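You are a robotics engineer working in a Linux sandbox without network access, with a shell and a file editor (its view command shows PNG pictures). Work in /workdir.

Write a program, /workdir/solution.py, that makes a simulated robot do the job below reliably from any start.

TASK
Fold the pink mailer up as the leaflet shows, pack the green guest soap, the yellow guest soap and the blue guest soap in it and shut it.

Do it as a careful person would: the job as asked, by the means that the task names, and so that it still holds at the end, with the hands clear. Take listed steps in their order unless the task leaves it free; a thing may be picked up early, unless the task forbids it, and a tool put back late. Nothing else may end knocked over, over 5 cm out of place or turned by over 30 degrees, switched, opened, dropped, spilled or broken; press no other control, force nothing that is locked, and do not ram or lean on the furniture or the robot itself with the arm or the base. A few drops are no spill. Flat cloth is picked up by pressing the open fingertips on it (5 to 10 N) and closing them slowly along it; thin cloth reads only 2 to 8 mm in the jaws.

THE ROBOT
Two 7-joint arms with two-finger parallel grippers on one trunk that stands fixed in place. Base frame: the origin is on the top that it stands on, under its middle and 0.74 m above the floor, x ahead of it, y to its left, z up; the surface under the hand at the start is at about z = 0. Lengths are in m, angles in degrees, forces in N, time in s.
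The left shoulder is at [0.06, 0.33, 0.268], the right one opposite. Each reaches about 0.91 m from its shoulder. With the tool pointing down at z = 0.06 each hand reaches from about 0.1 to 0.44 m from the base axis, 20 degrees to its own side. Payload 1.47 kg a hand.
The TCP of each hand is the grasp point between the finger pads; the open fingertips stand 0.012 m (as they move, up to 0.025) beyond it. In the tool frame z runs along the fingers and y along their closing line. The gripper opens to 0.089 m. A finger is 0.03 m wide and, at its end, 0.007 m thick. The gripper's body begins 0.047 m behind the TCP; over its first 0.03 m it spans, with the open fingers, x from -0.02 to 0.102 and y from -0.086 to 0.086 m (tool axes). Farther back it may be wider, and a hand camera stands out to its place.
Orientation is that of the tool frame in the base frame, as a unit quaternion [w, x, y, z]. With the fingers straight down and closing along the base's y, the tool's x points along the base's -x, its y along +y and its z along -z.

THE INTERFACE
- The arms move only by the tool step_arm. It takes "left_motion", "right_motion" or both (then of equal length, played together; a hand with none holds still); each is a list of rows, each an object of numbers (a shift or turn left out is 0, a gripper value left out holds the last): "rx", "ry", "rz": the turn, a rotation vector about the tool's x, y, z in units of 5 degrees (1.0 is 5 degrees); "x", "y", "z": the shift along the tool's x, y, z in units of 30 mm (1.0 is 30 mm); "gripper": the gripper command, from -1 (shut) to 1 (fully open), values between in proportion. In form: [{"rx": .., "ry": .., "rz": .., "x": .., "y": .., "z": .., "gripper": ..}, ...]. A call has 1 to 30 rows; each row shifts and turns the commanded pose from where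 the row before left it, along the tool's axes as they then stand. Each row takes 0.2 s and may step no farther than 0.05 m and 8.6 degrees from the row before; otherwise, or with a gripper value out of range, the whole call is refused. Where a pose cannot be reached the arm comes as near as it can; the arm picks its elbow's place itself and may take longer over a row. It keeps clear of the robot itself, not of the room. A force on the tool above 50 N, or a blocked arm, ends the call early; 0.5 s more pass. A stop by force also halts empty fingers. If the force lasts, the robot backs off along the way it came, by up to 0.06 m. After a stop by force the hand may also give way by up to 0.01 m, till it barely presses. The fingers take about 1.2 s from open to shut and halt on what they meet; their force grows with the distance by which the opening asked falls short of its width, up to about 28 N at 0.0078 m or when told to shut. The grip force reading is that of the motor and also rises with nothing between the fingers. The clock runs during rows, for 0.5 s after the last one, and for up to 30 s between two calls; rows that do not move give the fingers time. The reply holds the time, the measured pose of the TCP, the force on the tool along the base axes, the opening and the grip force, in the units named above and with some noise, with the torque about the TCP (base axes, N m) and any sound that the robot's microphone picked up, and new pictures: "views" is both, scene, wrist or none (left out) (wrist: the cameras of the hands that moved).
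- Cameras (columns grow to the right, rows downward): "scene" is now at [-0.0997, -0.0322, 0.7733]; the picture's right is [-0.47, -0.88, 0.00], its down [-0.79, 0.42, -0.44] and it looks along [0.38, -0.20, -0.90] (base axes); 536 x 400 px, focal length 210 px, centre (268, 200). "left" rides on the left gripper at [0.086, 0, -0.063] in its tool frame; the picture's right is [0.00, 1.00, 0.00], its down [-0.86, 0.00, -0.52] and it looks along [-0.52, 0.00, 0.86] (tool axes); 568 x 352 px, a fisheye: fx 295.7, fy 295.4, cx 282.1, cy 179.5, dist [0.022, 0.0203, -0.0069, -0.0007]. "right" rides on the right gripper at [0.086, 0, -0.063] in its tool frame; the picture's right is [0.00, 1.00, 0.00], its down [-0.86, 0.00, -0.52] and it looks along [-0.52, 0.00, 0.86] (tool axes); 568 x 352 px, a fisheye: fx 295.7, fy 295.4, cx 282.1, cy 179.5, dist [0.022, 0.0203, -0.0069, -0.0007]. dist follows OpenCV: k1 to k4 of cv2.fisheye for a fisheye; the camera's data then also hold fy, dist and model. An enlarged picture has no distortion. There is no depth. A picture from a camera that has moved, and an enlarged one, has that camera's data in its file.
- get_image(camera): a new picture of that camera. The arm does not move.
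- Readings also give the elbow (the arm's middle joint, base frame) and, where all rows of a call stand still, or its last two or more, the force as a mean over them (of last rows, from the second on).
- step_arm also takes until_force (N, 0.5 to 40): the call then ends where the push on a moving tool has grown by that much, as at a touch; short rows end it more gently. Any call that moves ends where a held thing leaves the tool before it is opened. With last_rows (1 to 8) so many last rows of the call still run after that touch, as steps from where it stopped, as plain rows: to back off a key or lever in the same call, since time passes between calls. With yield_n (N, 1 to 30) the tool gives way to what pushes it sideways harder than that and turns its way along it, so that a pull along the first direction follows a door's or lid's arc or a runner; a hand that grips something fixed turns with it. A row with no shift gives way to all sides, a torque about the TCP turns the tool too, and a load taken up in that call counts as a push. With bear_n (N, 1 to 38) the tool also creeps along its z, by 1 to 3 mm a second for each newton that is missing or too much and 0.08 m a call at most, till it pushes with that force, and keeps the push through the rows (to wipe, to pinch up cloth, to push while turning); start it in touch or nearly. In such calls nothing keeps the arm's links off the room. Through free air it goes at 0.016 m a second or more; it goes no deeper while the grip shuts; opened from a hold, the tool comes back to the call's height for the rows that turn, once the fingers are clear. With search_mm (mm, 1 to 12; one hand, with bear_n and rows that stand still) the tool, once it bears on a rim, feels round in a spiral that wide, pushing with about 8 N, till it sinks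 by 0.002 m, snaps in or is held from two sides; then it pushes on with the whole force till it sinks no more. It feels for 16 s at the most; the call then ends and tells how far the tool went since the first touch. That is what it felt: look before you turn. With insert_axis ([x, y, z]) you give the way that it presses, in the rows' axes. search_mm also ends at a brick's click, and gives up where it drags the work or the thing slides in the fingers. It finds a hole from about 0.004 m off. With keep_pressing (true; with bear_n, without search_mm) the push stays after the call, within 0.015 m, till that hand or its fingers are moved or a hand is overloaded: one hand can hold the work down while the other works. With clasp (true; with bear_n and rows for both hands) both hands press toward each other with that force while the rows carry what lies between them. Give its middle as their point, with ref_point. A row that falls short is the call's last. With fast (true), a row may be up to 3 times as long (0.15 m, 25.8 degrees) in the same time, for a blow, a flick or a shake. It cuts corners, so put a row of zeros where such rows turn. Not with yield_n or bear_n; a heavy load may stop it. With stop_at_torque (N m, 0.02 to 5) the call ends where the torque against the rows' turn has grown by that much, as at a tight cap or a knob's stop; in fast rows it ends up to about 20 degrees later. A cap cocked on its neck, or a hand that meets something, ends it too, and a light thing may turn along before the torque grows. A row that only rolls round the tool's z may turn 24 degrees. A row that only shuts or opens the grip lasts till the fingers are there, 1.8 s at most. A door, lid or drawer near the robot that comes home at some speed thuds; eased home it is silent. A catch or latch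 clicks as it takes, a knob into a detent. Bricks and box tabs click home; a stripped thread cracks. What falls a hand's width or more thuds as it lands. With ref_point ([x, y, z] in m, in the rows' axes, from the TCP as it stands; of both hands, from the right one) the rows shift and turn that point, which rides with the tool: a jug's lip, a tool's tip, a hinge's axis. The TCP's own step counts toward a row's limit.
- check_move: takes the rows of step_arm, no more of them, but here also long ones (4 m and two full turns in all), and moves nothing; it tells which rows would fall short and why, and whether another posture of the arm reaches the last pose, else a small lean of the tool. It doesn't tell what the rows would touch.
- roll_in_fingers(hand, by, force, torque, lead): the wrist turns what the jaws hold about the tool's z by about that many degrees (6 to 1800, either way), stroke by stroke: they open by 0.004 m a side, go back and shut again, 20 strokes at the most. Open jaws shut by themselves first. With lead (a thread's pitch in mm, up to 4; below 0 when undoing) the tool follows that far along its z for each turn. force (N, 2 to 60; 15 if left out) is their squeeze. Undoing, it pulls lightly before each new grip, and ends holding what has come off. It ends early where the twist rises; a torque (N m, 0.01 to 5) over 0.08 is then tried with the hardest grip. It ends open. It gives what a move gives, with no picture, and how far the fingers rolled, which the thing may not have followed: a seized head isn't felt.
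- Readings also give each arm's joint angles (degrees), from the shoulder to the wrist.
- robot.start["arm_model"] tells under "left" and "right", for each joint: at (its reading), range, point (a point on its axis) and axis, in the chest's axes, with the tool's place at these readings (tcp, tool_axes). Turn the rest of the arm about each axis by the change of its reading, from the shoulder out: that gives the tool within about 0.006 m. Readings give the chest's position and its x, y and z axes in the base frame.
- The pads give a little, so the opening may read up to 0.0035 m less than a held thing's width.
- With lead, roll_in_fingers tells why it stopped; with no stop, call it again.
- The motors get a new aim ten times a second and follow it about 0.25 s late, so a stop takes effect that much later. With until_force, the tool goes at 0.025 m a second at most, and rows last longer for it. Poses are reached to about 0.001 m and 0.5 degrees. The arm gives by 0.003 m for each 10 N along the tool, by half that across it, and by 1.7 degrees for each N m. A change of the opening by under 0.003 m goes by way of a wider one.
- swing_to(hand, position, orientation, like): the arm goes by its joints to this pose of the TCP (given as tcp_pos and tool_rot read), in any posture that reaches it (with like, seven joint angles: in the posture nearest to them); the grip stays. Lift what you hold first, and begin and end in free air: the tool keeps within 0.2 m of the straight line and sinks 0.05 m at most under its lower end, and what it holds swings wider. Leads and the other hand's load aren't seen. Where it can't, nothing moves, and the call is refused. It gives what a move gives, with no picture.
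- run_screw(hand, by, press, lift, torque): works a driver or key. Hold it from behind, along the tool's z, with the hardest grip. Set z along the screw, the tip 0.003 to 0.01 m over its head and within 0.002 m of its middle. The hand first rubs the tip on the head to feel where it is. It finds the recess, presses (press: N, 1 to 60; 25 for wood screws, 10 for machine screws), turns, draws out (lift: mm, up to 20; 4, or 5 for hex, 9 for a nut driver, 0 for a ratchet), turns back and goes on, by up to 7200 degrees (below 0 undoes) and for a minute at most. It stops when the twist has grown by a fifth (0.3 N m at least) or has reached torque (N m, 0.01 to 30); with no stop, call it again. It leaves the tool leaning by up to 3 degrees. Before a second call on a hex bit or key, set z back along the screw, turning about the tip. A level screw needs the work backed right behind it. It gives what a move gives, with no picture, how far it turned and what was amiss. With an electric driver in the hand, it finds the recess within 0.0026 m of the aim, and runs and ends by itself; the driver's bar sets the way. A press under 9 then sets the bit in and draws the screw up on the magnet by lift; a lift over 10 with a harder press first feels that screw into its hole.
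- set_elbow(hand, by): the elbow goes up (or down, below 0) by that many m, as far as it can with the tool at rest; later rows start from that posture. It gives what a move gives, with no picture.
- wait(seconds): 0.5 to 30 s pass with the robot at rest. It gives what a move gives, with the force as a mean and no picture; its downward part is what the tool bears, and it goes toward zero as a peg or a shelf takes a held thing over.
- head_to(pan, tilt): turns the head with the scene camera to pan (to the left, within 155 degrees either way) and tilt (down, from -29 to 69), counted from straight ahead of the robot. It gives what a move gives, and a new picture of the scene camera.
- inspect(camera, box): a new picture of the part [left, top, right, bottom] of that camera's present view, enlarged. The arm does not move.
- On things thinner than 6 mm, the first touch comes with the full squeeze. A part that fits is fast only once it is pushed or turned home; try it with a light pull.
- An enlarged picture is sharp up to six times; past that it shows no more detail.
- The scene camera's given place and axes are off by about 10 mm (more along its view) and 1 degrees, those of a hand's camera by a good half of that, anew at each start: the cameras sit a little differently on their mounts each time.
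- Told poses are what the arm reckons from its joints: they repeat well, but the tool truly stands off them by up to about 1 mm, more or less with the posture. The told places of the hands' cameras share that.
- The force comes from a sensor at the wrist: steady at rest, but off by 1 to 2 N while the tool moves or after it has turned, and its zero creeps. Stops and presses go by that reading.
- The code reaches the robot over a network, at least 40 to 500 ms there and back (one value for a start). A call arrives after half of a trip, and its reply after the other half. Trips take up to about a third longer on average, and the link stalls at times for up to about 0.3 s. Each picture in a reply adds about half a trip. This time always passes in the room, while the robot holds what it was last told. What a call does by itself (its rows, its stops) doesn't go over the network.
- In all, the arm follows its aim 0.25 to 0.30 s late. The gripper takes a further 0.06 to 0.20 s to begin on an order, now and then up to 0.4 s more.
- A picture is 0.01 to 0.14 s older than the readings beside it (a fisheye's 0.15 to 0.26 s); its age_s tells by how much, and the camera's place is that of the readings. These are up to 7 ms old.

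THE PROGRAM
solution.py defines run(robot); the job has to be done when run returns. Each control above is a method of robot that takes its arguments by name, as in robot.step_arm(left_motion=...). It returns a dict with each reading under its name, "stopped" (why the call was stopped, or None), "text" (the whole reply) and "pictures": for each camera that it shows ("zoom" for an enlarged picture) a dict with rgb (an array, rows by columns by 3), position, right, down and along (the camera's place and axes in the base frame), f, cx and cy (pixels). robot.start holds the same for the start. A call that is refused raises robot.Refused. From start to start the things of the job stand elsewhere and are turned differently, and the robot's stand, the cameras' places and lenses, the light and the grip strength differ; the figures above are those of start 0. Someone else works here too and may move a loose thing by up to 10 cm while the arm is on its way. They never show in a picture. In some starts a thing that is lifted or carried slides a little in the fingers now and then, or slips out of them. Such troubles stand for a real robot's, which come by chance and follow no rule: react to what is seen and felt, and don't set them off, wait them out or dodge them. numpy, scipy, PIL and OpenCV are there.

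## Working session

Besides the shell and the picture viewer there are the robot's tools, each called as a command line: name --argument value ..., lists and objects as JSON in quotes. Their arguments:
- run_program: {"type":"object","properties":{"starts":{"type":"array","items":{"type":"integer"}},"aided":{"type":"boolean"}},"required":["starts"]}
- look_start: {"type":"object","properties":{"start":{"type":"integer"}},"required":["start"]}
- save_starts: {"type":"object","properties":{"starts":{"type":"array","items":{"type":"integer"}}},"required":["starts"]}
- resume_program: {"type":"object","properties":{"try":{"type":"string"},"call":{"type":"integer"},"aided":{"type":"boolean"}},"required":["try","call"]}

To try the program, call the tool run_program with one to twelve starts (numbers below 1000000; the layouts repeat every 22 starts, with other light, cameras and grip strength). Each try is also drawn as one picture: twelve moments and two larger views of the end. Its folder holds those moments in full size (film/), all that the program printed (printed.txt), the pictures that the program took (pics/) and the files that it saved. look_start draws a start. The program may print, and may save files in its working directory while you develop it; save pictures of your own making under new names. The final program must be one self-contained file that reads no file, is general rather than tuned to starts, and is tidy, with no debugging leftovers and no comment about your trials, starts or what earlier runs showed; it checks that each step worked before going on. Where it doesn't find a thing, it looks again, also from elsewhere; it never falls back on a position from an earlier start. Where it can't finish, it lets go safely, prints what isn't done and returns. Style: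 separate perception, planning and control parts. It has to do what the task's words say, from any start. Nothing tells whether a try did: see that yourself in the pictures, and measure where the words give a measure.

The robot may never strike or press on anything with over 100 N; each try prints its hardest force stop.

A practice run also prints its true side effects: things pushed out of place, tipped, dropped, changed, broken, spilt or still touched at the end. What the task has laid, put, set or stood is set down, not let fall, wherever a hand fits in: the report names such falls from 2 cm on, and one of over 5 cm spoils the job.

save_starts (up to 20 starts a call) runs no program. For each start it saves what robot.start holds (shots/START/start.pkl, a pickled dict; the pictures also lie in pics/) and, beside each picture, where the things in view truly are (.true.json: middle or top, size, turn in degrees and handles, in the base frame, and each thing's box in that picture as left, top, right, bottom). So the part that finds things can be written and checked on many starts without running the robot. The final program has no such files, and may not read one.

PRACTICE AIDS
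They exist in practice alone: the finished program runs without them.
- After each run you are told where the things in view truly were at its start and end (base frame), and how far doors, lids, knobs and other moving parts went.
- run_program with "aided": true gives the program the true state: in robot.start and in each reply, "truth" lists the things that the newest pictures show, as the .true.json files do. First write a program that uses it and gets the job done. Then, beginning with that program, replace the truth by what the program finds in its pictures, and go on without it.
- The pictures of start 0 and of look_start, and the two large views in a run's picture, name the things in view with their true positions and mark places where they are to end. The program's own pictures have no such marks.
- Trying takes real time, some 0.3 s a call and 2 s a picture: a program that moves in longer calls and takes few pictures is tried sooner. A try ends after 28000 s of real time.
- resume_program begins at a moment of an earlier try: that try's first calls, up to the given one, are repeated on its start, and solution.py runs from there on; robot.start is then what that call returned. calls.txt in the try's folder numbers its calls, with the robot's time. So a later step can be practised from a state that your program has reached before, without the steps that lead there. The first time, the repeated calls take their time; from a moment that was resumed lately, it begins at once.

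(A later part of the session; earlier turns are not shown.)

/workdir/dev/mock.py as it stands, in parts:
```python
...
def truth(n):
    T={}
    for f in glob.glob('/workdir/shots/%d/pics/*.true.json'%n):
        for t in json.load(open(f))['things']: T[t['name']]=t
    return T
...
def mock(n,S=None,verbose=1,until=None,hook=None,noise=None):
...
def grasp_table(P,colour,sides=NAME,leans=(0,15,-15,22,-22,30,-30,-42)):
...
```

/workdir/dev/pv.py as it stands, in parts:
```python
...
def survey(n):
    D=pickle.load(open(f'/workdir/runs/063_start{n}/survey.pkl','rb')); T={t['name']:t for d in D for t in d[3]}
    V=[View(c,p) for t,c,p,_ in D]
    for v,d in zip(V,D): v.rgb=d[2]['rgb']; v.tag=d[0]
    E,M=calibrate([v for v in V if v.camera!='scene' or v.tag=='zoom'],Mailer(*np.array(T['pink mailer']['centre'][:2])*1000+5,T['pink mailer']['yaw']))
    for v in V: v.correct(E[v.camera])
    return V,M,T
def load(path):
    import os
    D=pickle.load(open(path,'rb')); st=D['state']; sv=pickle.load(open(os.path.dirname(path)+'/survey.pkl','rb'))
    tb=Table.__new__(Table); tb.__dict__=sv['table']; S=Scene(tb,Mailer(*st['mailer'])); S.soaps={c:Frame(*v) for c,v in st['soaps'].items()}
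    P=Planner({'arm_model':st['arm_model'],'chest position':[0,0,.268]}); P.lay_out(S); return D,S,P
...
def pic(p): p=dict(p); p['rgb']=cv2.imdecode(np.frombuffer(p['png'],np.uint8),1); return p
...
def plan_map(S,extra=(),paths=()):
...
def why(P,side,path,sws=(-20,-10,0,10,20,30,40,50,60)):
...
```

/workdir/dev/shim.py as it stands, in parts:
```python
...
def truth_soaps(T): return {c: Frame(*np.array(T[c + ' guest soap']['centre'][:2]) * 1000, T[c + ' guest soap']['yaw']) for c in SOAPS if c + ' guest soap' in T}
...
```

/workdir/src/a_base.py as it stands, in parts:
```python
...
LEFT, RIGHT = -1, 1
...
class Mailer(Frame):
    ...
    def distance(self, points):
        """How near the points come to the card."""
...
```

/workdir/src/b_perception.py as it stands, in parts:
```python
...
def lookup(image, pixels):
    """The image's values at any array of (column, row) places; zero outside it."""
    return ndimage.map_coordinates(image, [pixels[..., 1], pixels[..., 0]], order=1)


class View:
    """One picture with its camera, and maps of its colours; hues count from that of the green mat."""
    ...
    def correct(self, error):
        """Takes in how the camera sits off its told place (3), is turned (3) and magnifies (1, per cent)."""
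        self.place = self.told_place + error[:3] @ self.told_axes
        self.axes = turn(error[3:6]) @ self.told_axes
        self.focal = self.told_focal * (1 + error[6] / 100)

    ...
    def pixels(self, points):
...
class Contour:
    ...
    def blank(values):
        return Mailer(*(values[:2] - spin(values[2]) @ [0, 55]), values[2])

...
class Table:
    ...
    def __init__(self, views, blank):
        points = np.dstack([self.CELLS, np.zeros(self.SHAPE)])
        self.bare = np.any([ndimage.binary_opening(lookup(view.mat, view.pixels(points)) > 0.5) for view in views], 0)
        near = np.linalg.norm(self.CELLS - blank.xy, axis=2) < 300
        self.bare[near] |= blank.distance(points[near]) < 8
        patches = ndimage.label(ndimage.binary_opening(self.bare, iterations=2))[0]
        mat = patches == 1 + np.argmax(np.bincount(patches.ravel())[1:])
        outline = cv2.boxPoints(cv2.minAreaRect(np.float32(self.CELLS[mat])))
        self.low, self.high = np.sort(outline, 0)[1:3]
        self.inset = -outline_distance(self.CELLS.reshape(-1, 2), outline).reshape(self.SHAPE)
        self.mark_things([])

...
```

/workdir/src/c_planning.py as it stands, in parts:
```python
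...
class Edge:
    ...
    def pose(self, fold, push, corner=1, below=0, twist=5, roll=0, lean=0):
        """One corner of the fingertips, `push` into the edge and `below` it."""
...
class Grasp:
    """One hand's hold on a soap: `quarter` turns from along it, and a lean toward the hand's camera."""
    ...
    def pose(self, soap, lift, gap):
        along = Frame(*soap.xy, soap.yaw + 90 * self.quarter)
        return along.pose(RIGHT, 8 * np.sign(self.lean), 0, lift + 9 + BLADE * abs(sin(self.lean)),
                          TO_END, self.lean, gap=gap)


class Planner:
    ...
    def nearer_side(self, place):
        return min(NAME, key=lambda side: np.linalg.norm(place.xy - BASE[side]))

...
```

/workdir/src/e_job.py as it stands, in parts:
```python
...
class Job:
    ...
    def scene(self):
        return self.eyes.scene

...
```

View /workdir/runs/097_start14/film.png

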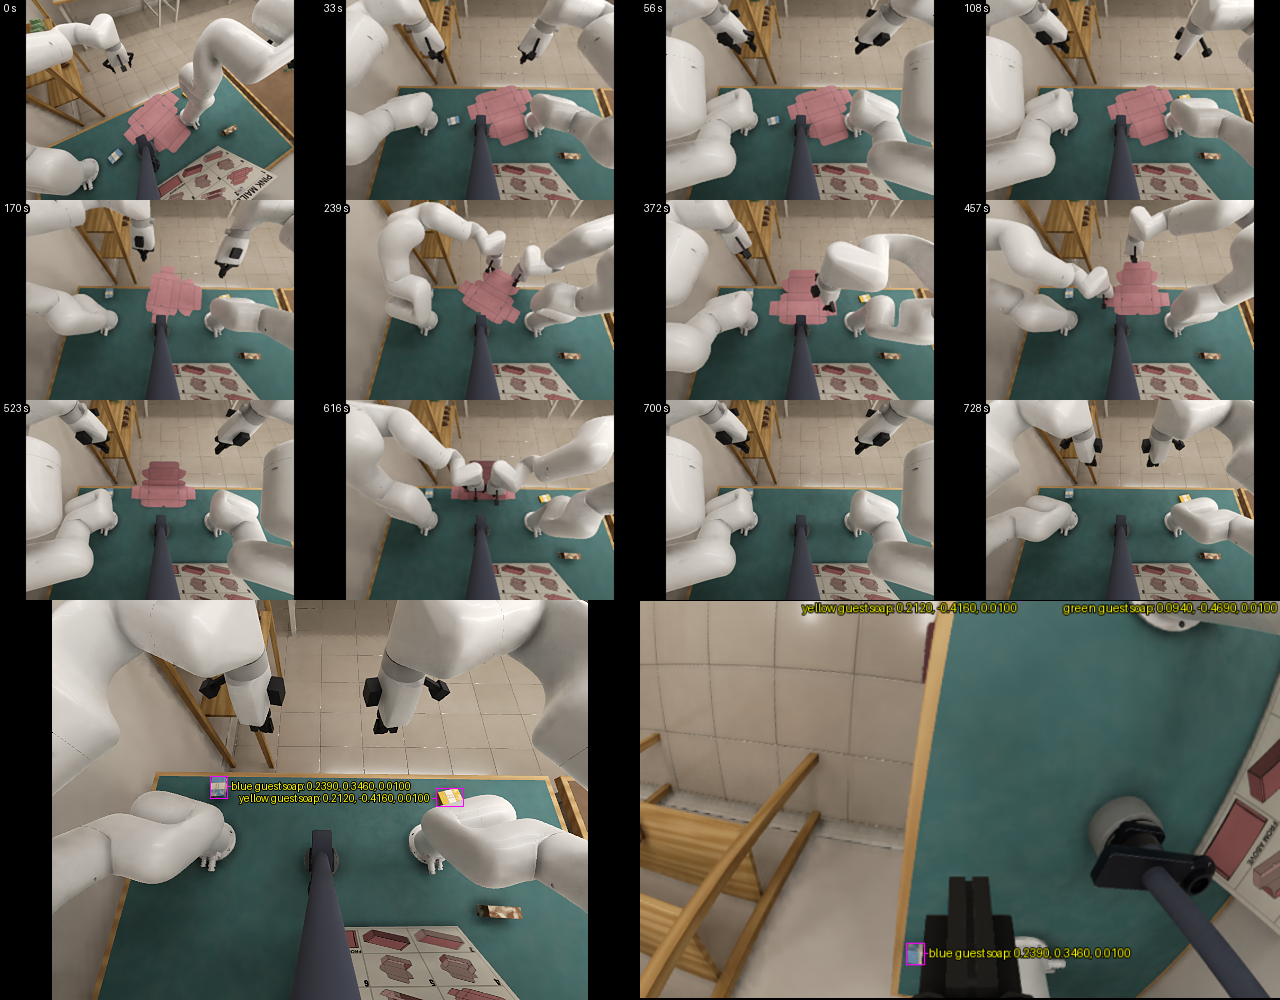

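```bash
cd /workdir && grep -h SURVEY runs/097_start{3,5,7,14,19}/log.txt; grep -h SURVEY runs/096_start14/log.txt runs/095_start14/log.txt; for s in 3 5 19 14; do grep 'ACT.*\(carry\|clasp\)' runs/097_start$s/log.txt | awk '{print $3,$4,$5}' | uniq | tr '\n' ' '; echo; done; python3 - <<'E'
import json,glob
for s in (3,5,7,14,19):
    for f in sorted(glob.glob(f'shots/{s}/pics/*scene.true.json')):
        d=json.load(open(f))
        d=d if isinstance(d,list) else d.get('things',d)
        print(s,[ (t['name'],t.get('centre'),t.get('size')) for t in d if 'mailer' not in t['name'] and 'soap' not in t['name']])
E
cat dev/mock.py | head -80; cat dev/pv.py
```

```text
SURVEY (145,171,92.4)  [-376. -456.] [280. 856.]
SURVEY (142,-133,71.5)  [-376. -856.] [284. 456.]
SURVEY (165,-118,110.0)  [-316. -808.] [332. 508.]
SURVEY (178,-127,108.6)  [-372. -756.] [320. 560.]
SURVEY (211,-78,102.3)  [-276. -756.] [380. 560.]
SURVEY (178,-127,108.6)  [-372. -756.] [320. 560.]
clasp [[105.0, 10.0]] clasp [[205.0, 100.0]] carry [[240.0, 15.0]] carry [[255.0, 90.0]] carry [[255.0, -55.0]] carry [[255.0, 90.0]] carry [[255.0, -55.0]] carry [[255.0, 90.0]] carry [[255.0, 130.0]] 
clasp [[109.0, -10.0]] clasp [[205.0, -100.0]] carry [[244.0, -15.0]] carry [[259.0, -90.0]] carry [[259.0, 55.0]] carry [[259.0, -90.0]] carry [[259.0, 55.0]] carry [[259.0, -90.0]] carry [[259.0, -130.0]] 
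clasp [[100.0, -10.0]] clasp [[205.0, -100.0]] carry [[255.0, -15.0]] carry [[275.0, -90.0]] carry [[275.0, 55.0]] carry [[275.0, -90.0]] carry [[275.0, 55.0]] carry [[275.0, -90.0]] carry [[275.0, -130.0]] 
clasp [[145.0, -10.0]] clasp [[205.0, -100.0]] carry [[255.0, -15.0]] carry [[275.0, -90.0]] 
3 []
5 []
7 []
14 []
19 []
exec(open('/workdir/dev/pv.py').read())
for f in sorted(glob.glob('/workdir/src/[de]*.py')): exec(compile(open(f).read(),f,'exec'))
import json
from scipy.spatial.distance import cdist
def truth(n):
    T={}
    for f in glob.glob('/workdir/shots/%d/pics/*.true.json'%n):
        for t in json.load(open(f))['things']: T[t['name']]=t
    return T
def real_scene(n):
    for f in sorted(glob.glob('/workdir/runs/*/survey.pkl'))[::-1]:
        d=f.rsplit('/',1)[0]
        if int(d.split('start')[1])%22==n and glob.glob(d+'/00[23]?_look.pkl'):
            return load(sorted(glob.glob(d+'/00[23]?_look.pkl'))[0])[1]
    return load_sc(n,'p')[0]
def links(arm,j):
    pts,_,tool=[x[0] for x in arm.forward(j[None])]; tcp=pts[-1]; c=[pts[1],pts[3],pts[5],tcp-tool[:,2]*130]
    return np.vstack([np.linspace(a,b,14) for a,b in zip(c,c[1:])]),tcp,tool
def body(arm,j,gap):
    L,tcp,tool=links(arm,j); hand_points(np.r_[np.zeros(6),gap]); H=HAND_SHAPES[round(gap)]; H=H[H[:,2]>-160]
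    return np.vstack([L,tcp+tool[:,2]*finger_reach(gap)+H@tool.T]),np.r_[np.full(14,50),np.full(14,42),np.full(14,38),np.zeros(len(H))]
class MockHands(Hands):
    def __init__(s,P,start):
        s.P=P; s.last=start; s.aim={q:Hands.measured(s,q,WIDE) for q in NAME}; s.J={q:np.array(start[NAME[q]+'_joint angles']) for q in NAME}; s.busy=LEFT; s.notes=[]
    heard=property(lambda s:'click',lambda s,v:None)
    def joints(s,side): return s.J[side]
    def apart(s):
        (a,ra),(b,rb)=[body(s.P.arms[q],s.J[q],s.aim[q][6]) for q in NAME]; return (cdist(a,b)-ra[:,None]-rb).min()
    def swing(s,side,pose,joints):
        s.aim[side]=pose; d=[]; l=[]; z=[]
        for j in np.linspace(s.J[side],joints,14): s.J[side]=j; d.append(s.apart()); l.append(s.P.leeway(side,j[None])[0])
        s.notes.append(('S'+NAME[side][0],min(d),min(l)))
    def move(s,paths,pace=35,alarms=6):
        rows=s._timed(paths,max(pace,25)); s.busy=min(paths); d=[1e3]; l=[1e3]
        for k in range(len(rows[min(rows)])):
            for q in rows:
                s.aim[q]=rows[q][k]; j,ok=s.P.arms[q].follow(s.J[q][None],rows[q][k]); l.append(s.P.leeway(q,j)[0])
                if not ok[0]: raise Trouble('mock: out of reach')
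                s.J[q]=j[0]
            if k%3==0 or k==len(rows[q])-1: d.append(s.apart())
        if s.notes and s.notes[-1][0]=='m': o=s.notes.pop(); d.append(o[1]); l.append(o[2])
        s.notes.append(('m',min(d),min(l)))
    def settle(s,*a): pass
    def wait(s,*a): pass
    def gap(s,side): return 10 if s.aim[side][6]==3 else s.aim[side][6]
    def measured(s,side,gap=None): return s.aim[side]
    def press(s,side,*a): s.move({side:at_height(s.aim[side],2)})
    def bear(s,side,way,force): s.move({side:at_height(s.aim[side],0)}); return 3
    def pinch(s,side,t): s.grip(side,0)
    def holds(s,*a): return True
    def set_down(s,side,path,width):
        Hands.set_down(s,side,path,width); S=s.P.scene; c=s.eyes.colour; so=S.soaps[c]
        t=Frame(*path[-1][:2],so.yaw+path[-1][3]-path[0][3]); S.soaps[c]=Frame(*t.placed(-so.local(path[0][:2])),t.yaw)
class MockEyes:
    def __init__(s,S): s.S=S; s.scene=None; s.noise=None
    def turn_head(s): pass
    def all_views(s): return []
    def survey(s,v): s.scene=s.S
    def look(s,e):
        if s.noise: e=s.noise(s.scene.mailer,e)
        M=s.scene.mailer
        for c,f in list(s.scene.soaps.items()):
            if is_packed(M,f): s.scene.soaps[c]=Frame(*e.placed(M.local(f.xy)),f.yaw+e.yaw-M.yaw)
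        s.scene.mailer=e; return True
    def confirm(s,c): pass
    def confirm_soap(s,cam,c): s.colour=c; return s.scene.soaps[c]
def mock(n,S=None,verbose=1,until=None,hook=None,noise=None):
    start=pickle.load(open(f'/workdir/shots/{n}/start.pkl','rb'))
    class R: pass
    R.start=start; J=Job(R); J.hands=MockHands(J.planner,start); J.eyes=J.hands.eyes=MockEyes(S or real_scene(n)); real=J.attempt; J.acts=[]
    def attempt(action,*a):
        if action.__name__==until: raise Unfinished('until')
        J.hands.notes=[]; t=time.process_time(); J.eyes.noise=noise if action.__name__=='push' else None; real(action,*a); N=J.hands.notes; M=J.mailer
        J.acts.append((action.__name__,min([x[1] for x in N if x[0]!='m']+[999]),min([x[1] for x in N]+[999]),min([x[2] for x in N]+[999]),time.process_time()-t))
        if hook: hook(J,action.__name__)
        if not N: raise Unfinished("idle "+action.__name__)
        if verbose: print('%-10s (%.0f,%.0f,%.0f) %.0fs'%(action.__name__,*M.xy,wrap(M.yaw),time.process_time()-t),' '.join('%s%.0f'%x[:2]+('/%.0f'%x[2] if x[2]<5 else '') for x in N[-14:]),flush=True)
    J.attempt=attempt; J.end='done'
    try: J.run()
    except Unfinished as e: J.end=str(e)
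import pickle,time,glob,sys
for f in sorted(glob.glob('/workdir/src/[abc]*.py')): exec(compile(open(f).read(),f,'exec'))
np.set_printoptions(suppress=True,linewidth=200,precision=2)
def draw(v,rgb,M,k=2,reach=3):
    im=cv2.resize(rgb[:,:,::-1],None,fx=k,fy=k,interpolation=cv2.INTER_CUBIC); F=M.panel_frames()
    for n in PANELS: cv2.polylines(im,[np.int32(((v.pixels(PANELS[n][3]@F[n][0][:,:2].T+F[n][1])+.5)*k-.5)*16)],True,(255,255,0),1,cv2.LINE_AA,4)
    c=Contour(v,M,reach)
    for p,m in zip(c.found,c.misses(F)): cv2.circle(im,tuple(np.int32((p+.5)*k-.5).tolist()),2,(0,255,0) if abs(m)<1 else (0,0,255),-1)
    return im
def survey(n):
    D=pickle.load(open(f'/workdir/runs/063_start{n}/survey.pkl','rb')); T={t['name']:t for d in D for t in d[3]}
    V=[View(c,p) for t,c,p,_ in D]
    for v,d in zip(V,D): v.rgb=d[2]['rgb']; v.tag=d[0]
    E,M=calibrate([v for v in V if v.camera!='scene' or v.tag=='zoom'],Mailer(*np.array(T['pink mailer']['centre'][:2])*1000+5,T['pink mailer']['yaw']))
    for v in V: v.correct(E[v.camera])
    return V,M,T
def load(path):
    import os
    D=pickle.load(open(path,'rb')); st=D['state']; sv=pickle.load(open(os.path.dirname(path)+'/survey.pkl','rb'))
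    tb=Table.__new__(Table); tb.__dict__=sv['table']; S=Scene(tb,Mailer(*st['mailer'])); S.soaps={c:Frame(*v) for c,v in st['soaps'].items()}
    P=Planner({'arm_model':st['arm_model'],'chest position':[0,0,.268]}); P.lay_out(S); return D,S,P
def load_sc(n,p=''):
    d,m,so=pickle.load(open(f'/tmp/sc{p}{n}.pkl','rb')); tb=Table.__new__(Table); tb.__dict__=d; S=Scene(tb,Mailer(*m)); S.soaps={c:Frame(*v) for c,v in so.items()}
    P=Planner(pickle.load(open(f'/workdir/shots/{n}/start.pkl','rb'))); P.lay_out(S); return S,P
def pic(p): p=dict(p); p['rgb']=cv2.imdecode(np.frombuffer(p['png'],np.uint8),1); return p
BOX={**{k:90 for k in PANELS if k!='bottom'},'lid':8,'tuck':0,('wing',1):0,('wing',-1):0}
def plan_map(S,extra=(),paths=()):
    tb=S.table; im=np.zeros(tb.SHAPE+(3,),np.uint8); im[tb.inset>0]=(60,110,60); im[tb.to_thing<0]=(200,200,200)
    im=cv2.resize(im,None,fx=2,fy=2,interpolation=0); px=lambda p:np.int32((np.asarray(p)[...,:2]-tb.CORNER)/2)[...,::-1].copy()
    for p,r in zip(POSTS,(51,66,66)): cv2.circle(im,tuple(px(p).tolist()),r//2,(30,30,30),-1)
    for i,M in enumerate([S.mailer,*extra]):
        for n,(a,o) in M.panel_frames().items(): cv2.polylines(im,[px(PANELS[n][3]@a[:,:2].T+o)],True,(180,120,255) if i==0 else (255,255-40*i%255,0),1)
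    for c,f in S.soaps.items(): cv2.fillPoly(im,[px(f.placed(np.array([(35,22.),(35,-22),(-35,-22),(-35,22)])))],{'g':(0,255,0),'y':(0,255,255),'b':(255,100,0)}[c[0]])
    for p in paths: cv2.polylines(im,[px(p)],False,(0,0,255),2)
    return im[::-1,::-1][:,100:900]
def terms(P,side,j):
    arm=P.arms[side]; points,axes,_=[x[0] for x in arm.forward(j[None])]; e,w=points[3],points[4]
    L=np.array([points[2],e+50*axes[3],e-50*axes[3],*np.linspace(e,w,5)[1:-1],w+30*axes[5],w-30*axes[5],points[6]])[:,:2]
    ends=np.minimum(j-arm.limits[:,0],arm.limits[:,1]-j)
    return {'wall':min((L-P.low).min(),(P.high-L).min())-50,'mast':np.linalg.norm(L,axis=1).min()-65,'cross':(165-side*L[:,1]).min(),'j%d'%(ends.argmin()+1):4*(ends.min()-1),'fold':4*(180-j[3]-.25*max(j[2]-15,0)-.06*max(j[4],0))+.01,'dead':4*(np.hypot(j[1],abs(j[2])-90)-15)}
def why(P,side,path,sws=(-20,-10,0,10,20,30,40,50,60)):
    arm=P.arms[side]; a=P.way_in(side,path[0]); n0=len(sampled(a+path[:1],45,15)); n1=len(sampled(a+path,45,15)); poses=sampled(a+path+P.way_in(side,path[-1])[::-1],45,15)
    for sw in sws:
        j=arm.postures(poses[0],np.array([sw]))[0]; W={}
        for i,p in enumerate(poses):
            j,ok=arm.follow(j,p); T=terms(P,side,j[0])
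            if not ok[0]: W['lost']=(-99,i,p,j[0]); break
            for k,v in T.items():
                if v<W.get(k,(12,))[0]: W[k]=(v,i,p,j[0])
        o=sorted(W.items(),key=lambda x:x[1][0])
        print('     sw',sw,' '.join('%s %.0f@%s'%(k,v[0],'in' if v[1]<n0-1 else 'out' if v[1]>=n1 else '%d/%d'%(v[1]-n0+1,n1-n0)) for k,v in o),*([o[0][1][2].round().astype(int).tolist(),o[0][1][3].round().astype(int).tolist()] if o else []))
def key_name(k): return 'pink mailer ' + ({'front': 'front wall', 'back': 'back wall', 'lid': 'lid', 'tuck': 'tuck flap', 'bottom': 'x'}[k] if isinstance(k, str) else NAME[k[1]] + ' ' + {'outer': 'outer wall', 'top': 'wall top', 'inner': 'inner wall', 'wing': 'lid wing'}.get(k[0], k[0]))
_s=open('/workdir/dev/shim.py').read(); exec(_s[_s.index('def ab(k)'):_s.index('class Dbg')])
def replay(path,before=None):
    import os
    D=pickle.load(open(path,'rb')); st=D['state']; sv=pickle.load(open(os.path.dirname(path)+'/survey.pkl','rb'))
    tb=Table.__new__(Table); tb.__dict__=sv['table']; S=Scene(tb,before or Mailer(*D['before'][0])); S.soaps={c:Frame(*v) for c,v in D['before'][1].items()}
    if D['kind']=='look' and len(D['pics'])==3: D['pics']=D['pics'][1:]+D['pics'][:1]*2
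    pics=list(D['pics'])
    def call(name,camera,**k): c,p=pics.pop(0); return {'pictures':{'zoom' if name=='inspect' else c:pic(p)}}
    E=Eyes(call); E.errors=st['errors']; E.scene=S; E.overview=E._view('scene',pic(sv['pics'][0][1]))
    blank=Mailer(*sv['blank']) if 'blank' in sv else truth_mailer(sv['truth'],Mailer(0,0,0)); E.backdrops=[(E._view(c,pic(p)),blank) for c,p in sv['pics'][-4:-1]]
    V=[E._view(c,pic(p)) for c,p in D['pics']]
    for v,(c,p) in zip(V,D['pics']): v.rgb=pic(p)['rgb']
    return D,E,(V[:2]+V[3:] if len(V)==4 else V)
def panel(V,M,h=330):
    out=[]
    for v in V[:3]:
        im=draw(v,v.rgb,M); px=(v.pixels(np.vstack(outlines(M.panel_frames())))*2); c=(px.min(0)+px.max(0))/2; w=max(np.ptp(px,axis=0)*[1,1.6])/2+30
        out.append(cv2.resize(cv2.getRectSubPix(im,(int(2*w),int(2*w/1.6)),tuple(c)),(int(h*1.6),h),interpolation=cv2.INTER_AREA))
    return np.hstack(out)
def likeness(views,mailer):
    masks = [silhouette(view, mailer.panel_frames()) > 0 for view in views]
    pink, mat = np.hstack([[(view.pink * view.telling)[mask], view.mat[mask]] for view, mask in zip(views, masks)])
    return pink.mean(),mat.mean()
def fine_hand(pose):
    global HAND_SHAPES, block_points
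    keep,bp=HAND_SHAPES,block_points; HAND_SHAPES=FINE
    block_points=lambda *L: np.stack(np.meshgrid(*[np.linspace(a,b,2+int((b-a)/7)) for a,b in L]),-1).reshape(-1,len(L))
    try: return hand_points(pose)
    finally: HAND_SHAPES,block_points=keep,bp
FINE={}
def gaps(M,pose):
    pts=fine_hand(pose); out={}
    for name,(axes,origin) in M.panel_frames().items():
        flat=(pts-origin)@axes; d=np.hypot(np.maximum(outline_distance(flat,PANELS[name][3]),0),np.maximum(abs(flat[:,2])-HALF_CARD,0)); i=d.argmin(); out[ab(name)]=(d[i],((pts[i]-pose[:3])@tool_axes(pose)).round().tolist())
    return outgrep: runs/095_start14/log.txt: No such file or directory
```

```bash
cd /workdir && cat > /tmp/t.py <<'E'
exec(open('/workdir/dev/pv.py').read())
D,S,P=load('runs/097_start14/0309_look.pkl')
sv=pickle.load(open('runs/097_start14/survey.pkl','rb'))
tb=S.table
im=plan_map(S)
b=cv2.resize(np.uint8(tb.bare)*255,None,fx=2,fy=2,interpolation=0)[::-1,::-1][:,100:900]
# ortho photo from scene cam
E=D['state']['errors']; ims=[]
for c,p in [sv['pics'][-2],sv['pics'][1]]:
    p=pic(p); v=View(c,p); v.correct(E[c]); pts=np.dstack([tb.CORNER+2*np.moveaxis(np.indices((560,1000)),0,-1),np.zeros((560,1000))]); px=np.float32(v.pixels(pts))
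    ims.append(cv2.remap(p['rgb'][:,:,::-1].copy(),px[...,0],px[...,1],1)[::-1,::-1][:,100:900])
cv2.imwrite('/tmp/m.png',np.vstack([np.hstack([im,np.dstack([b]*3)]),np.hstack(ims)]))
print(tb.low,tb.high)
E
python3 /tmp/t.py
```

```text
[-372. -756.] [320. 560.]
```

View /tmp/m.png

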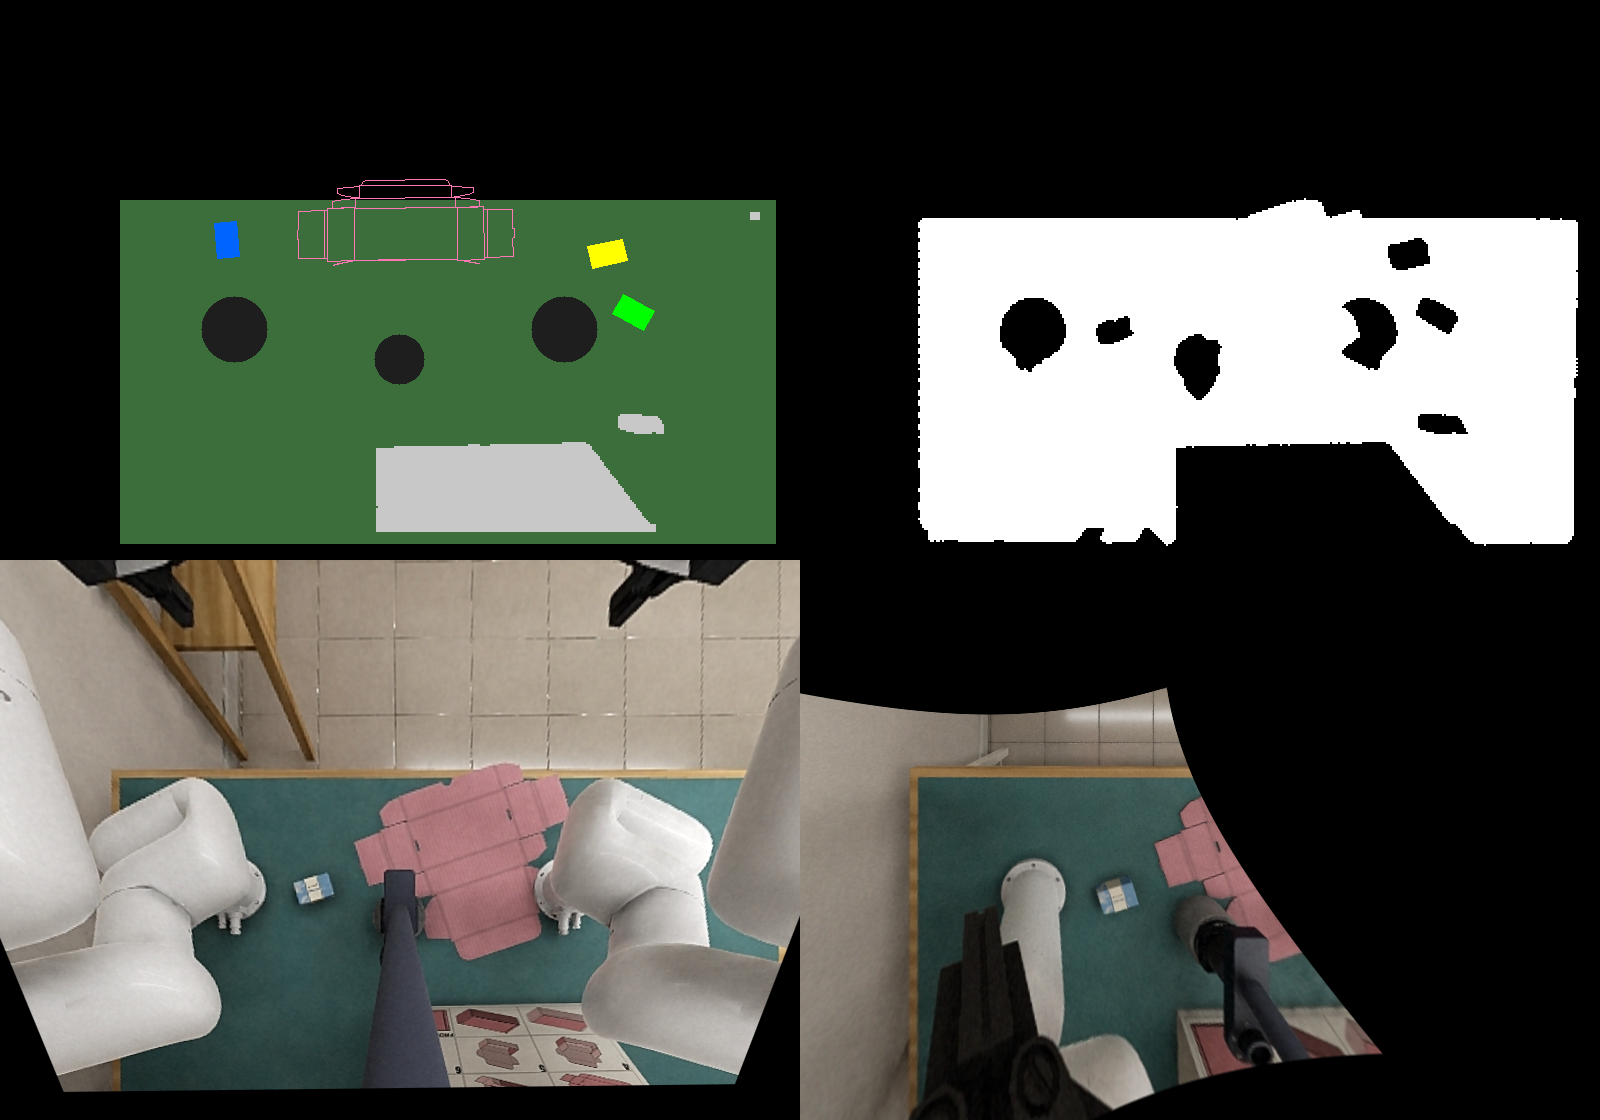

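```bash
cd /workdir && cp -r src keep/src_097 && python3 - <<'E'
import sys; sys.path.insert(0,'dev'); from ed import *
sub('b','''        self.bare = np.any([ndimage.binary_opening(lookup(view.mat, view.pixels(points)) > 0.5) for view in views], 0)
        near = np.linalg.norm(self.CELLS - blank.xy, axis=2) < 300
        self.bare[near] |= blank.distance(points[near]) < 8
        patches = ndimage.label(ndimage.binary_opening(self.bare, iterations=2))[0]
        mat = patches == 1 + np.argmax(np.bincount(patches.ravel())[1:])
''','''        green = np.any([ndimage.binary_opening(lookup(view.mat, view.pixels(points)) > 0.5) for view in views], 0)
        covered = np.linalg.norm(self.CELLS - blank.xy, axis=2) < 300
        covered[covered] = blank.distance(points[covered]) < 8
        self.bare = green | covered
        patches = ndimage.label(ndimage.binary_opening(self.bare, iterations=2))[0]
        mat = green & (patches == 1 + np.argmax(np.bincount(patches.ravel())[1:]))      # the blank may overhang
''')
E
for s in 7 4 3; do echo == $s; grep 'ACT\|reach\|short\|LOOK' runs/097_start$s/log.txt | grep -v TROUBLE | head -12 | sed -E 's/ l\[.* g[0-9.]+ / /' | cut -c1-420; done
```

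```text
== 7
ACT #0 survey []
LOOK #30 (165,-118,110.0)  2.3s {'g': [59, -510, 122], 'y': [178, -512, 117], 'b': [4, 118, 96]}
ACT #30 park_one [['blue']]
  #34 step_ t72 right hand out of reach, approached as far as the arm can: row 19 (row 19: the arm would meet the other arm; short by 0.013 m and 2.0 degrees)
LOOK #42 (165,-118,110.0)  2.2s {'g': [58, -510, -57], 'y': [186, -508, 122], 'b': [4, 119, 98]}
ACT #42 park_one [['blue']]
  #46 step_ t106 right hand out of reach, approached as far as the arm can: row 19 (row 19: the arm would meet the other arm; short by 0.017 m and 2.0 degrees)
LOOK #54 (165,-118,110.0)  2.6s {'g': [58, -510, -57], 'y': [187, -508, 122], 'b': [4, 117, 97]}
ACT #54 park_one [['blue']]
  #58 step_ t158 right hand out of reach, approached as far as the arm can: row 18 (row 18: the arm would meet the other arm; short by 0.009 m and 1.0 degrees)
LOOK #66 (165,-118,110.0)  1.9s {'g': [67, -505, -55], 'y': [190, -506, 118], 'b': [4, 118, 98]}
ACT #66 park_one [['blue']]
== 4
ACT #0 survey []
LOOK #29 (108,146,273.1) lT=123 2.3s {'g': [262, 402, 35], 'y': [160, 478, -17], 'b': [111, -174, 134]}
ACT #29 park_one [['blue']]
LOOK #47 (108,146,273.1) lT=123 2.6s {'g': [262, 402, 35], 'y': [160, 478, 163], 'b': [41, -207, 135]}
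ACT #47 park_one [['blue']]
  #51 step_ t131 left hand out of reach, approached as far as the arm can: row 20 (row 20: the arm would meet the other arm; short by 0.01 m and 1.0 degrees)
LOOK #59 (108,146,273.1) lT=123 2.2s {'g': [262, 402, 35], 'y': [160, 478, 162], 'b': [42, -206, 133]}
ACT #59 park_one [['blue']]
  #63 step_ t183 left hand out of reach, approached as far as the arm can: row 20 (row 20: the arm would meet the other arm; short by 0.013 m and 1.0 degrees)
LOOK #71 (108,146,273.1) lT=123 2.0s {'g': [262, 402, 35], 'y': [160, 478, -17], 'b': [41, -206, 134]}
ACT #71 park_one [['blue']]
  #75 step_ t239 left hand out of reach, approached as far as the arm can: row 20 (row 20: the arm would meet the other arm; short by 0.011 m and 1.0 degrees)
== 3
ACT #0 survey []
LOOK #30 (146,171,92.4)  2.0s {'g': [163, -277, 164], 'y': [148, -143, 172], 'b': [98, 500, 156]}
ACT #30 park_one [['green', 'yellow']]
LOOK #55 (145,171,92.4)  2.5s {'y': [148, -142, 174], 'b': [98, 500, 156], 'g': [238, -356, -9]}
ACT #55 park_one [['yellow']]
  #60 step_ t127 left hand out of reach, approached as far as the arm can: row 1 (row 1: the arm would meet the other arm; short by 0.025 m and 0.0 degrees)
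LOOK #68 (146,171,92.4)  2.2s {'y': [148, -142, 173], 'b': [98, 500, -24], 'g': [239, -358, -9]}
ACT #68 park_one [['yellow']]
  #73 step_ t178 left hand out of reach, approached as far as the arm can: row 1 (row 1: the arm would meet the other arm; short by 0.029 m and 0.0 degrees)
LOOK #81 (146,171,92.4)  2.1s {'y': [148, -142, 174], 'b': [98, 500, -24], 'g': [238, -356, 171]}
ACT #81 park_one [['yellow']]
  #85 step_ t227 left hand out of reach, approached as far as the arm can: row 17 (row 17: the arm would meet the other arm; short by 0.007 m and 1.0 degrees)
```

```bash
cd /workdir && cat dev/j.sh; sed -n '/def grasp_table/,$p' dev/mock.py; ls /tmp/sc*.pkl | head -50; for s in 7 4; do echo == $s; sed -n '1,200p' runs/097_start$s/joints.txt | grep park_one | head -24 | cut -c1-200; done
```

```text
#!/bin/bash
# usage: j.sh RUN_startS [from to]
sed 's/\.[0-9]\([],]\)/\1/g; s/, / /g; s/ step_ / /' $(ls -d /workdir/runs/$1*|head -1)/joints.txt | awk -v a=${2:-0} -v b=${3:-99999} '{n=substr($1,2)+0; if(n>=a&&n<=b) print}'
def grasp_table(P,colour,sides=NAME,leans=(0,15,-15,22,-22,30,-30,-42)):
    S=P.scene; soap=S.soaps[colour]; print(colour,soap.xy.round(),round(soap.yaw))
    for side in sides:
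        for q in range(4):
            o=[]
            for lean in leans:
                g=Grasp(side,q,lean); H=np.vstack([hand_points(g.pose(soap,l,g.width+9)) for l in (0,9)])
                r=S.room_around(H,BERTH).min()-8; so=S.to_soaps(H,colour).min()-2; m=(S.mailer.distance(H)-np.where(H[:,2]>20,11,2.5)).min()
                o.append('%d:'%lean+('room%.0f'%r if r<-12 else 'soap%.0f'%so if so<0 else 'card%.0f'%m if m<0 else ('(room%.0f)'%r)*int(r<0)+'LEE%.0f'%P.rehearse(side,[g.pose(soap,0,g.width+9)])[0]))
            print(' ',NAME[side],q,' '.join(o))
/tmp/sc12.pkl
/tmp/sc3.pkl
/tmp/sc5.pkl
/tmp/sc9.pkl
/tmp/scp12.pkl
/tmp/scp3.pkl
/tmp/scp5.pkl
/tmp/scp9.pkl
== 7
#31 park_one swing l [-37.6, -47.7, 17.2, 133.5, 15.1, 88.4, -25.3] lee 98 err 3 
#32 park_one step_ r [-27.2, -55.4, 20.1, 138.3, 29.3, 93.1, -13.0] lee 55 err 0 
#33 park_one swing r [-3.5, -40.4, 10.6, 145.2, 7.1, 74.9, 83.1] lee 80 err 1 
#34 park_one step_ r [29.5, -1.7, 43.8, 114.4, 26.3, 79.2, 68.1] lee 54 err 0 
#35 park_one step_ r [-3.5, -40.2, 10.4, 145.0, 7.0, 75.0, 83.1] lee 81 err 0 
#36 park_one swing l [-27.4, -54.9, 19.3, 136.3, 28.5, 94.5, -13.0] lee 57 err 1 
#37 park_one step_ r [-3.6, -40.5, 10.3, 143.3, 6.7, 76.8, 83.1] lee 80 err 0 
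#38 park_one swing r [-27.5, -54.8, 19.3, 136.3, 28.4, 94.5, -12.8] lee 57 err 2 
#43 park_one swing l [-37.7, -47.9, 17.3, 133.5, 15.1, 88.5, -25.5] lee 98 err 3 
#44 park_one step_ r [-27.1, -55.3, 19.8, 137.8, 28.9, 93.4, -12.7] lee 55 err 0 
#45 park_one swing r [3.2, -39.9, 5.5, 144.8, 3.4, 75.0, 84.5] lee 82 err 1 
#46 park_one step_ r [36.6, -3.7, 39.2, 114.2, 20.8, 77.4, 70.6] lee 53 err 1 
#47 park_one step_ r [2.8, -40.0, 5.2, 145.3, 3.8, 74.8, 84.0] lee 82 err 1 
#48 park_one swing l [-27.5, -55.0, 19.4, 136.4, 28.5, 94.4, -13.0] lee 57 err 2 
#49 park_one step_ r [2.8, -40.1, 5.2, 143.8, 3.8, 76.3, 84.0] lee 81 err 0 
#50 park_one swing r [-27.4, -54.7, 19.2, 136.3, 28.5, 94.6, -12.8] lee 57 err 1 
#55 park_one swing l [-37.8, -47.8, 17.4, 133.5, 15.1, 88.4, -25.1] lee 98 err 3 
#56 park_one step_ r [-26.9, -55.1, 19.9, 138.3, 29.1, 92.9, -12.8] lee 55 err 0 
#57 park_one swing r [-12.9, -41.9, 17.7, 145.1, 12.2, 75.8, -103.4] lee 79 err 3 
#58 park_one step_ r [19.7, 5.5, 51.5, 112.0, 29.6, 83.6, -115.4] lee 51 err 2 
#59 park_one step_ r [-12.3, -42.1, 17.1, 145.1, 11.7, 76.0, -103.3] lee 78 err 1 
#60 park_one swing l [-27.6, -55.0, 19.4, 136.4, 28.5, 94.6, -13.0] lee 57 err 2 
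#61 park_one step_ r [-13.4, -42.5, 17.3, 143.3, 12.0, 78.1, -103.8] lee 77 err 1 
#62 park_one swing r [-27.5, -54.9, 19.3, 136.3, 28.5, 94.6, -13.1] lee 57 err 2 
== 4
#30 park_one step_ r [-27.2, -55.3, 20.0, 138.4, 29.2, 93.0, -13.2] lee 56 err 0 
#31 park_one swing r [9.5, -39.7, 0.4, 145.4, 0.3, 74.2, 26.3] lee 85 err 0 
#32 park_one step_ r [39.7, -44.9, 15.8, 145.4, 12.8, 100.4, 4.5] lee 38 err 0 
#33 park_one step_ r [40.2, -30.2, 24.2, 166.6, 19.3, 64.8, 3.3] lee 40 err 0 
#35 park_one step_ r [38.5, -14.4, 27.7, 169.0, 19.3, 46.6, 4.0] lee 27 err 0 
#36 park_one step_ r [38.5, -16.2, 27.3, 168.4, 19.2, 48.9, 3.9] lee 29 err 0 
#37 park_one wait  
#38 park_one step_ r [38.6, -15.7, 27.4, 168.7, 19.3, 48.1, 3.9] lee 28 err 0 
#39 park_one wait  
#40 park_one step_ r [39.1, -44.2, 16.1, 144.2, 13.0, 100.7, 4.6] lee 41 err 1 
#41 park_one step_ r [8.2, -39.5, 1.4, 144.4, 0.9, 75.2, 25.7] lee 86 err 0 
#42 park_one step_ r [8.2, -39.8, 1.5, 143.4, 0.8, 76.4, 25.7] lee 84 err 0 
#43 park_one swing r [-27.5, -54.9, 19.2, 136.3, 28.6, 94.6, -12.9] lee 57 err 2 
#48 park_one swing r [-37.6, -47.5, 17.3, 133.4, 15.1, 88.6, -25.1] lee 99 err 3 
#49 park_one step_ l [-27.3, -55.4, 19.8, 137.9, 29.1, 93.5, -13.0] lee 56 err 0 
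#50 park_one swing l [1.8, -40.1, 6.2, 144.9, 4.4, 75.1, 131.8] lee 81 err 2 
#51 park_one step_ l [36.1, -3.7, 40.8, 118.1, 23.8, 56.1, 116.9] lee 31 err 2 
#52 park_one step_ l [2.1, -40.2, 6.3, 144.8, 4.0, 75.1, 132.4] lee 81 err 2 
#53 park_one step_ l [2.0, -40.4, 6.3, 143.4, 3.9, 76.6, 132.4] lee 80 err 0 
#54 park_one swing l [-27.4, -54.9, 19.2, 136.3, 28.5, 94.6, -12.7] lee 57 err 2 
#55 park_one swing r [-27.6, -55.0, 19.5, 136.3, 28.5, 94.6, -12.8] lee 57 err 2 
#60 park_one swing r [-37.7, -47.8, 17.2, 133.6, 15.2, 88.5, -25.3] lee 98 err 3 
#61 park_one step_ l [-26.9, -55.2, 19.9, 138.2, 29.0, 93.0, -12.8] lee 55 err 0 
#62 park_one swing l [1.7, -39.8, 6.4, 145.2, 4.3, 74.5, 130.1] lee 83 err 2 
```

```bash
cd /workdir && cat > /tmp/t.py <<'E'
exec(open('/workdir/dev/mock.py').read())
for f,c in (('097_start4/0047','blue'),('097_start7/0030','blue'),('097_start3/0055','yellow')):
    D,S,P=load('runs/%s_look.pkl'%f); grasp_table(P,c,[P.nearer_side(S.soaps[c])])
    if '4/' in f:
        for q,l in ((1,-30),(3,30),(3,38)): print(q,l); why(P,RIGHT,[Grasp(RIGHT,q,l).pose(S.soaps[c],0,79)],(-20,0,20,40))
for n in range(22):
    T=truth(n); print(n,[ (c[0],*np.round(f.xy).astype(int).tolist(),round(f.yaw)) for c,f in truth_soaps(T).items()], np.round(np.array(T['pink mailer']['centre'][:2])*1000),round(T['pink mailer']['yaw']))
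E
python3 /tmp/t.py; grep -h "did not close\|no longer" runs/09[67]*/printed.txt | sort | uniq -c
```

```text
blue [  41. -207.] 135
  right 0 0:room-43 15:LEE-42 -15:room-81 22:LEE-41 -22:room-81 30:LEE-34 -30:room-79 -42:room-57
  right 1 0:room-43 15:room-55 -15:(room-4)LEE-42 22:room-55 -22:LEE-29 30:room-58 -30:LEE-5 -42:LEE9
  right 2 0:room-43 15:room-81 -15:room-15 22:room-81 -22:(room-8)LEE-44 30:room-79 -30:LEE-31 -42:LEE-24
  right 3 0:room-43 15:(room-4)LEE-42 -15:room-55 22:LEE-29 -22:room-55 30:LEE1 -30:room-58 -42:room-64
1 -30
     sw -20 wall -40@out [47, -201, 250, 225, 21, 21, 79] [74, -48, -3, 149, 11, 106, -153]
     sw 0 wall -4@in j7 4@0/0 fold 10@0/0 [47, -201, 211, 225, 21, 21, 79] [52, -49, 14, 155, 18, 103, -167]
     sw 20 j7 -35@out fold -16@0/0 [47, -201, 55, 225, 21, 21, 79] [32, -38, 47, 171, 38, 75, -183]
     sw 40 j7 -100@0/0 fold -34@0/0 wall -7@in [47, -201, 16, 225, 21, 21, 79] [8, -51, 79, 169, 59, 82, -199]
3 30
     sw -20 wall -40@out [47, -201, 250, 45, 21, 21, 79] [74, -48, -3, 149, 11, 106, 27]
     sw 0 wall -4@in fold 10@0/0 [47, -201, 211, 405, 21, 21, 79] [52, -49, 14, 155, 18, 103, 13]
     sw 20 fold -16@0/0 [47, -201, 16, 405, 21, 21, 79] [28, -26, 53, 172, 40, 61, -3]
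     sw 40 fold -34@0/0 wall -7@in [47, -201, 16, 405, 21, 21, 79] [8, -51, 79, 169, 59, 82, -19]
3 38
     sw -20 wall -11@out [47, -201, 250, 45, 27, 27, 79] [72, -40, -5, 147, 12, 108, 25]
     sw 0 
     sw 20 fold 9@0/0 [47, -201, 18, 405, 27, 27, 79] [21, -12, 52, 167, 28, 61, 2]
     sw 40 fold -17@0/0 [47, -201, 18, 405, 27, 27, 79] [-5, -38, 85, 164, 50, 78, -17]
blue [  4. 118.] 96
  left 0 0:LEE-40 15:room-21 -15:room-22 22:room-49 -22:room-25 30:room-71 -30:room-25 -42:room-31
  left 1 0:(room-9)LEE-40 15:(room-10)LEE-39 -15:(room-6)LEE-44 22:room-17 -22:(room-2)LEE-36 30:room-20 -30:LEE-19 -42:LEE4
  left 2 0:room-18 15:room-22 -15:room-21 22:room-35 -22:room-49 30:room-44 -30:room-71 -42:room-70
  left 3 0:(room-9)LEE-40 15:(room-6)LEE-44 -15:(room-9)LEE-39 22:(room-2)LEE-35 -22:(room-11)LEE-37 30:LEE-19 -30:(room-10)LEE-41 -42:(room-9)LEE-42
yellow [ 148. -142.] 174
  right 0 0:LEE-38 15:LEE-46 -15:LEE0 22:LEE-43 -22:LEE21 30:LEE-42 -30:LEE30 -42:LEE30
  right 1 0:LEE-39 15:room-32 -15:LEE4 22:room-60 -22:LEE22 30:room-73 -30:LEE23 -42:LEE7
  right 2 0:LEE-38 15:LEE0 -15:LEE-46 22:LEE21 -22:LEE-44 30:LEE30 -30:LEE-42 -42:LEE-45
  right 3 0:LEE-39 15:LEE4 -15:room-32 22:LEE24 -22:room-60 30:LEE30 -30:room-73 -42:room-78
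0 [('g', 140, 206, 92), ('y', 283, 79, 18), ('b', 159, -508, 170)] [ 106. -160.] -77
1 [('g', 297, 123, 48), ('y', 17, 218, 141), ('b', 250, -337, -127)] [ 142. -131.] -84
2 [('g', 252, 125, -144), ('y', 136, 158, -82), ('b', 264, -462, 91)] [ 126. -131.] -96
3 [('g', 164, -280, -13), ('y', 148, -144, 175), ('b', 97, 501, -23)] [146. 171.] 92
4 [('g', 260, 403, -145), ('y', 159, 479, 163), ('b', 110, -174, -45)] [107. 146.] -87
5 [('g', 72, -490, -75), ('y', 227, -483, -163), ('b', 110, 125, -66)] [ 141. -133.] 71
6 [('g', 219, 372, -147), ('y', 107, 474, -109), ('b', 333, -160, 132)] [114. 103.] -91
7 [('g', 57, -512, 124), ('y', 176, -514, -63), ('b', 2, 120, -82)] [ 164. -118.] 110
8 [('g', 289, 354, 83), ('y', 207, 347, 97), ('b', 171, -203, -1)] [124.  61.] -96
9 [('g', 214, 475, -135), ('y', 58, 537, -12), ('b', 220, -76, -143)] [110. 151.] -95
10 [('g', 299, 117, -168), ('y', 96, 170, -83), ('b', 257, -416, -81)] [ 134. -137.] -95
11 [('g', 267, 63, -88), ('y', 94, 178, 68), ('b', 196, -431, -133)] [ 153. -144.] -93
12 [('g', 233, 556, -136), ('y', 130, 664, 79), ('b', 348, -21, -76)] [155. 151.] -59
13 [('g', 104, 143, 48), ('y', 284, 232, -72), ('b', 224, -389, -42)] [ 146. -118.] -68
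14 [('g', 94, -469, 63), ('y', 212, -416, -77), ('b', 58, 168, 107)] [ 179. -127.] 109
15 [('g', 244, 174, 36), ('y', 104, 168, -33), ('b', 209, -464, -15)] [145. -91.] -69
16 [('g', 342, 171, -135), ('y', 182, 256, 6), ('b', 217, -326, 120)] [143. -45.] -88
17 [('g', 308, 194, 11), ('y', 191, 273, -173), ('b', 370, -271, -147)] [146.  -9.] -96
18 [('g', 159, 512, -73), ('y', 50, 492, -137), ('b', 275, -238, -85)] [125.  64.] -83
19 [('g', 201, -417, -145), ('y', 290, -405, 84), ('b', 225, 336, 30)] [211. -78.] 102
20 [('g', 178, 525, -72), ('y', 289, 393, 166), ('b', 284, -109, 164)] [134. 133.] -98
21 [('g', 255, 354, 51), ('y', 125, 482, 91), ('b', 272, -146, -18)] [133. 114.] -84
      5 park one: the fingers did not close on the soap
      1 park one: the green soap is no longer where it was
```

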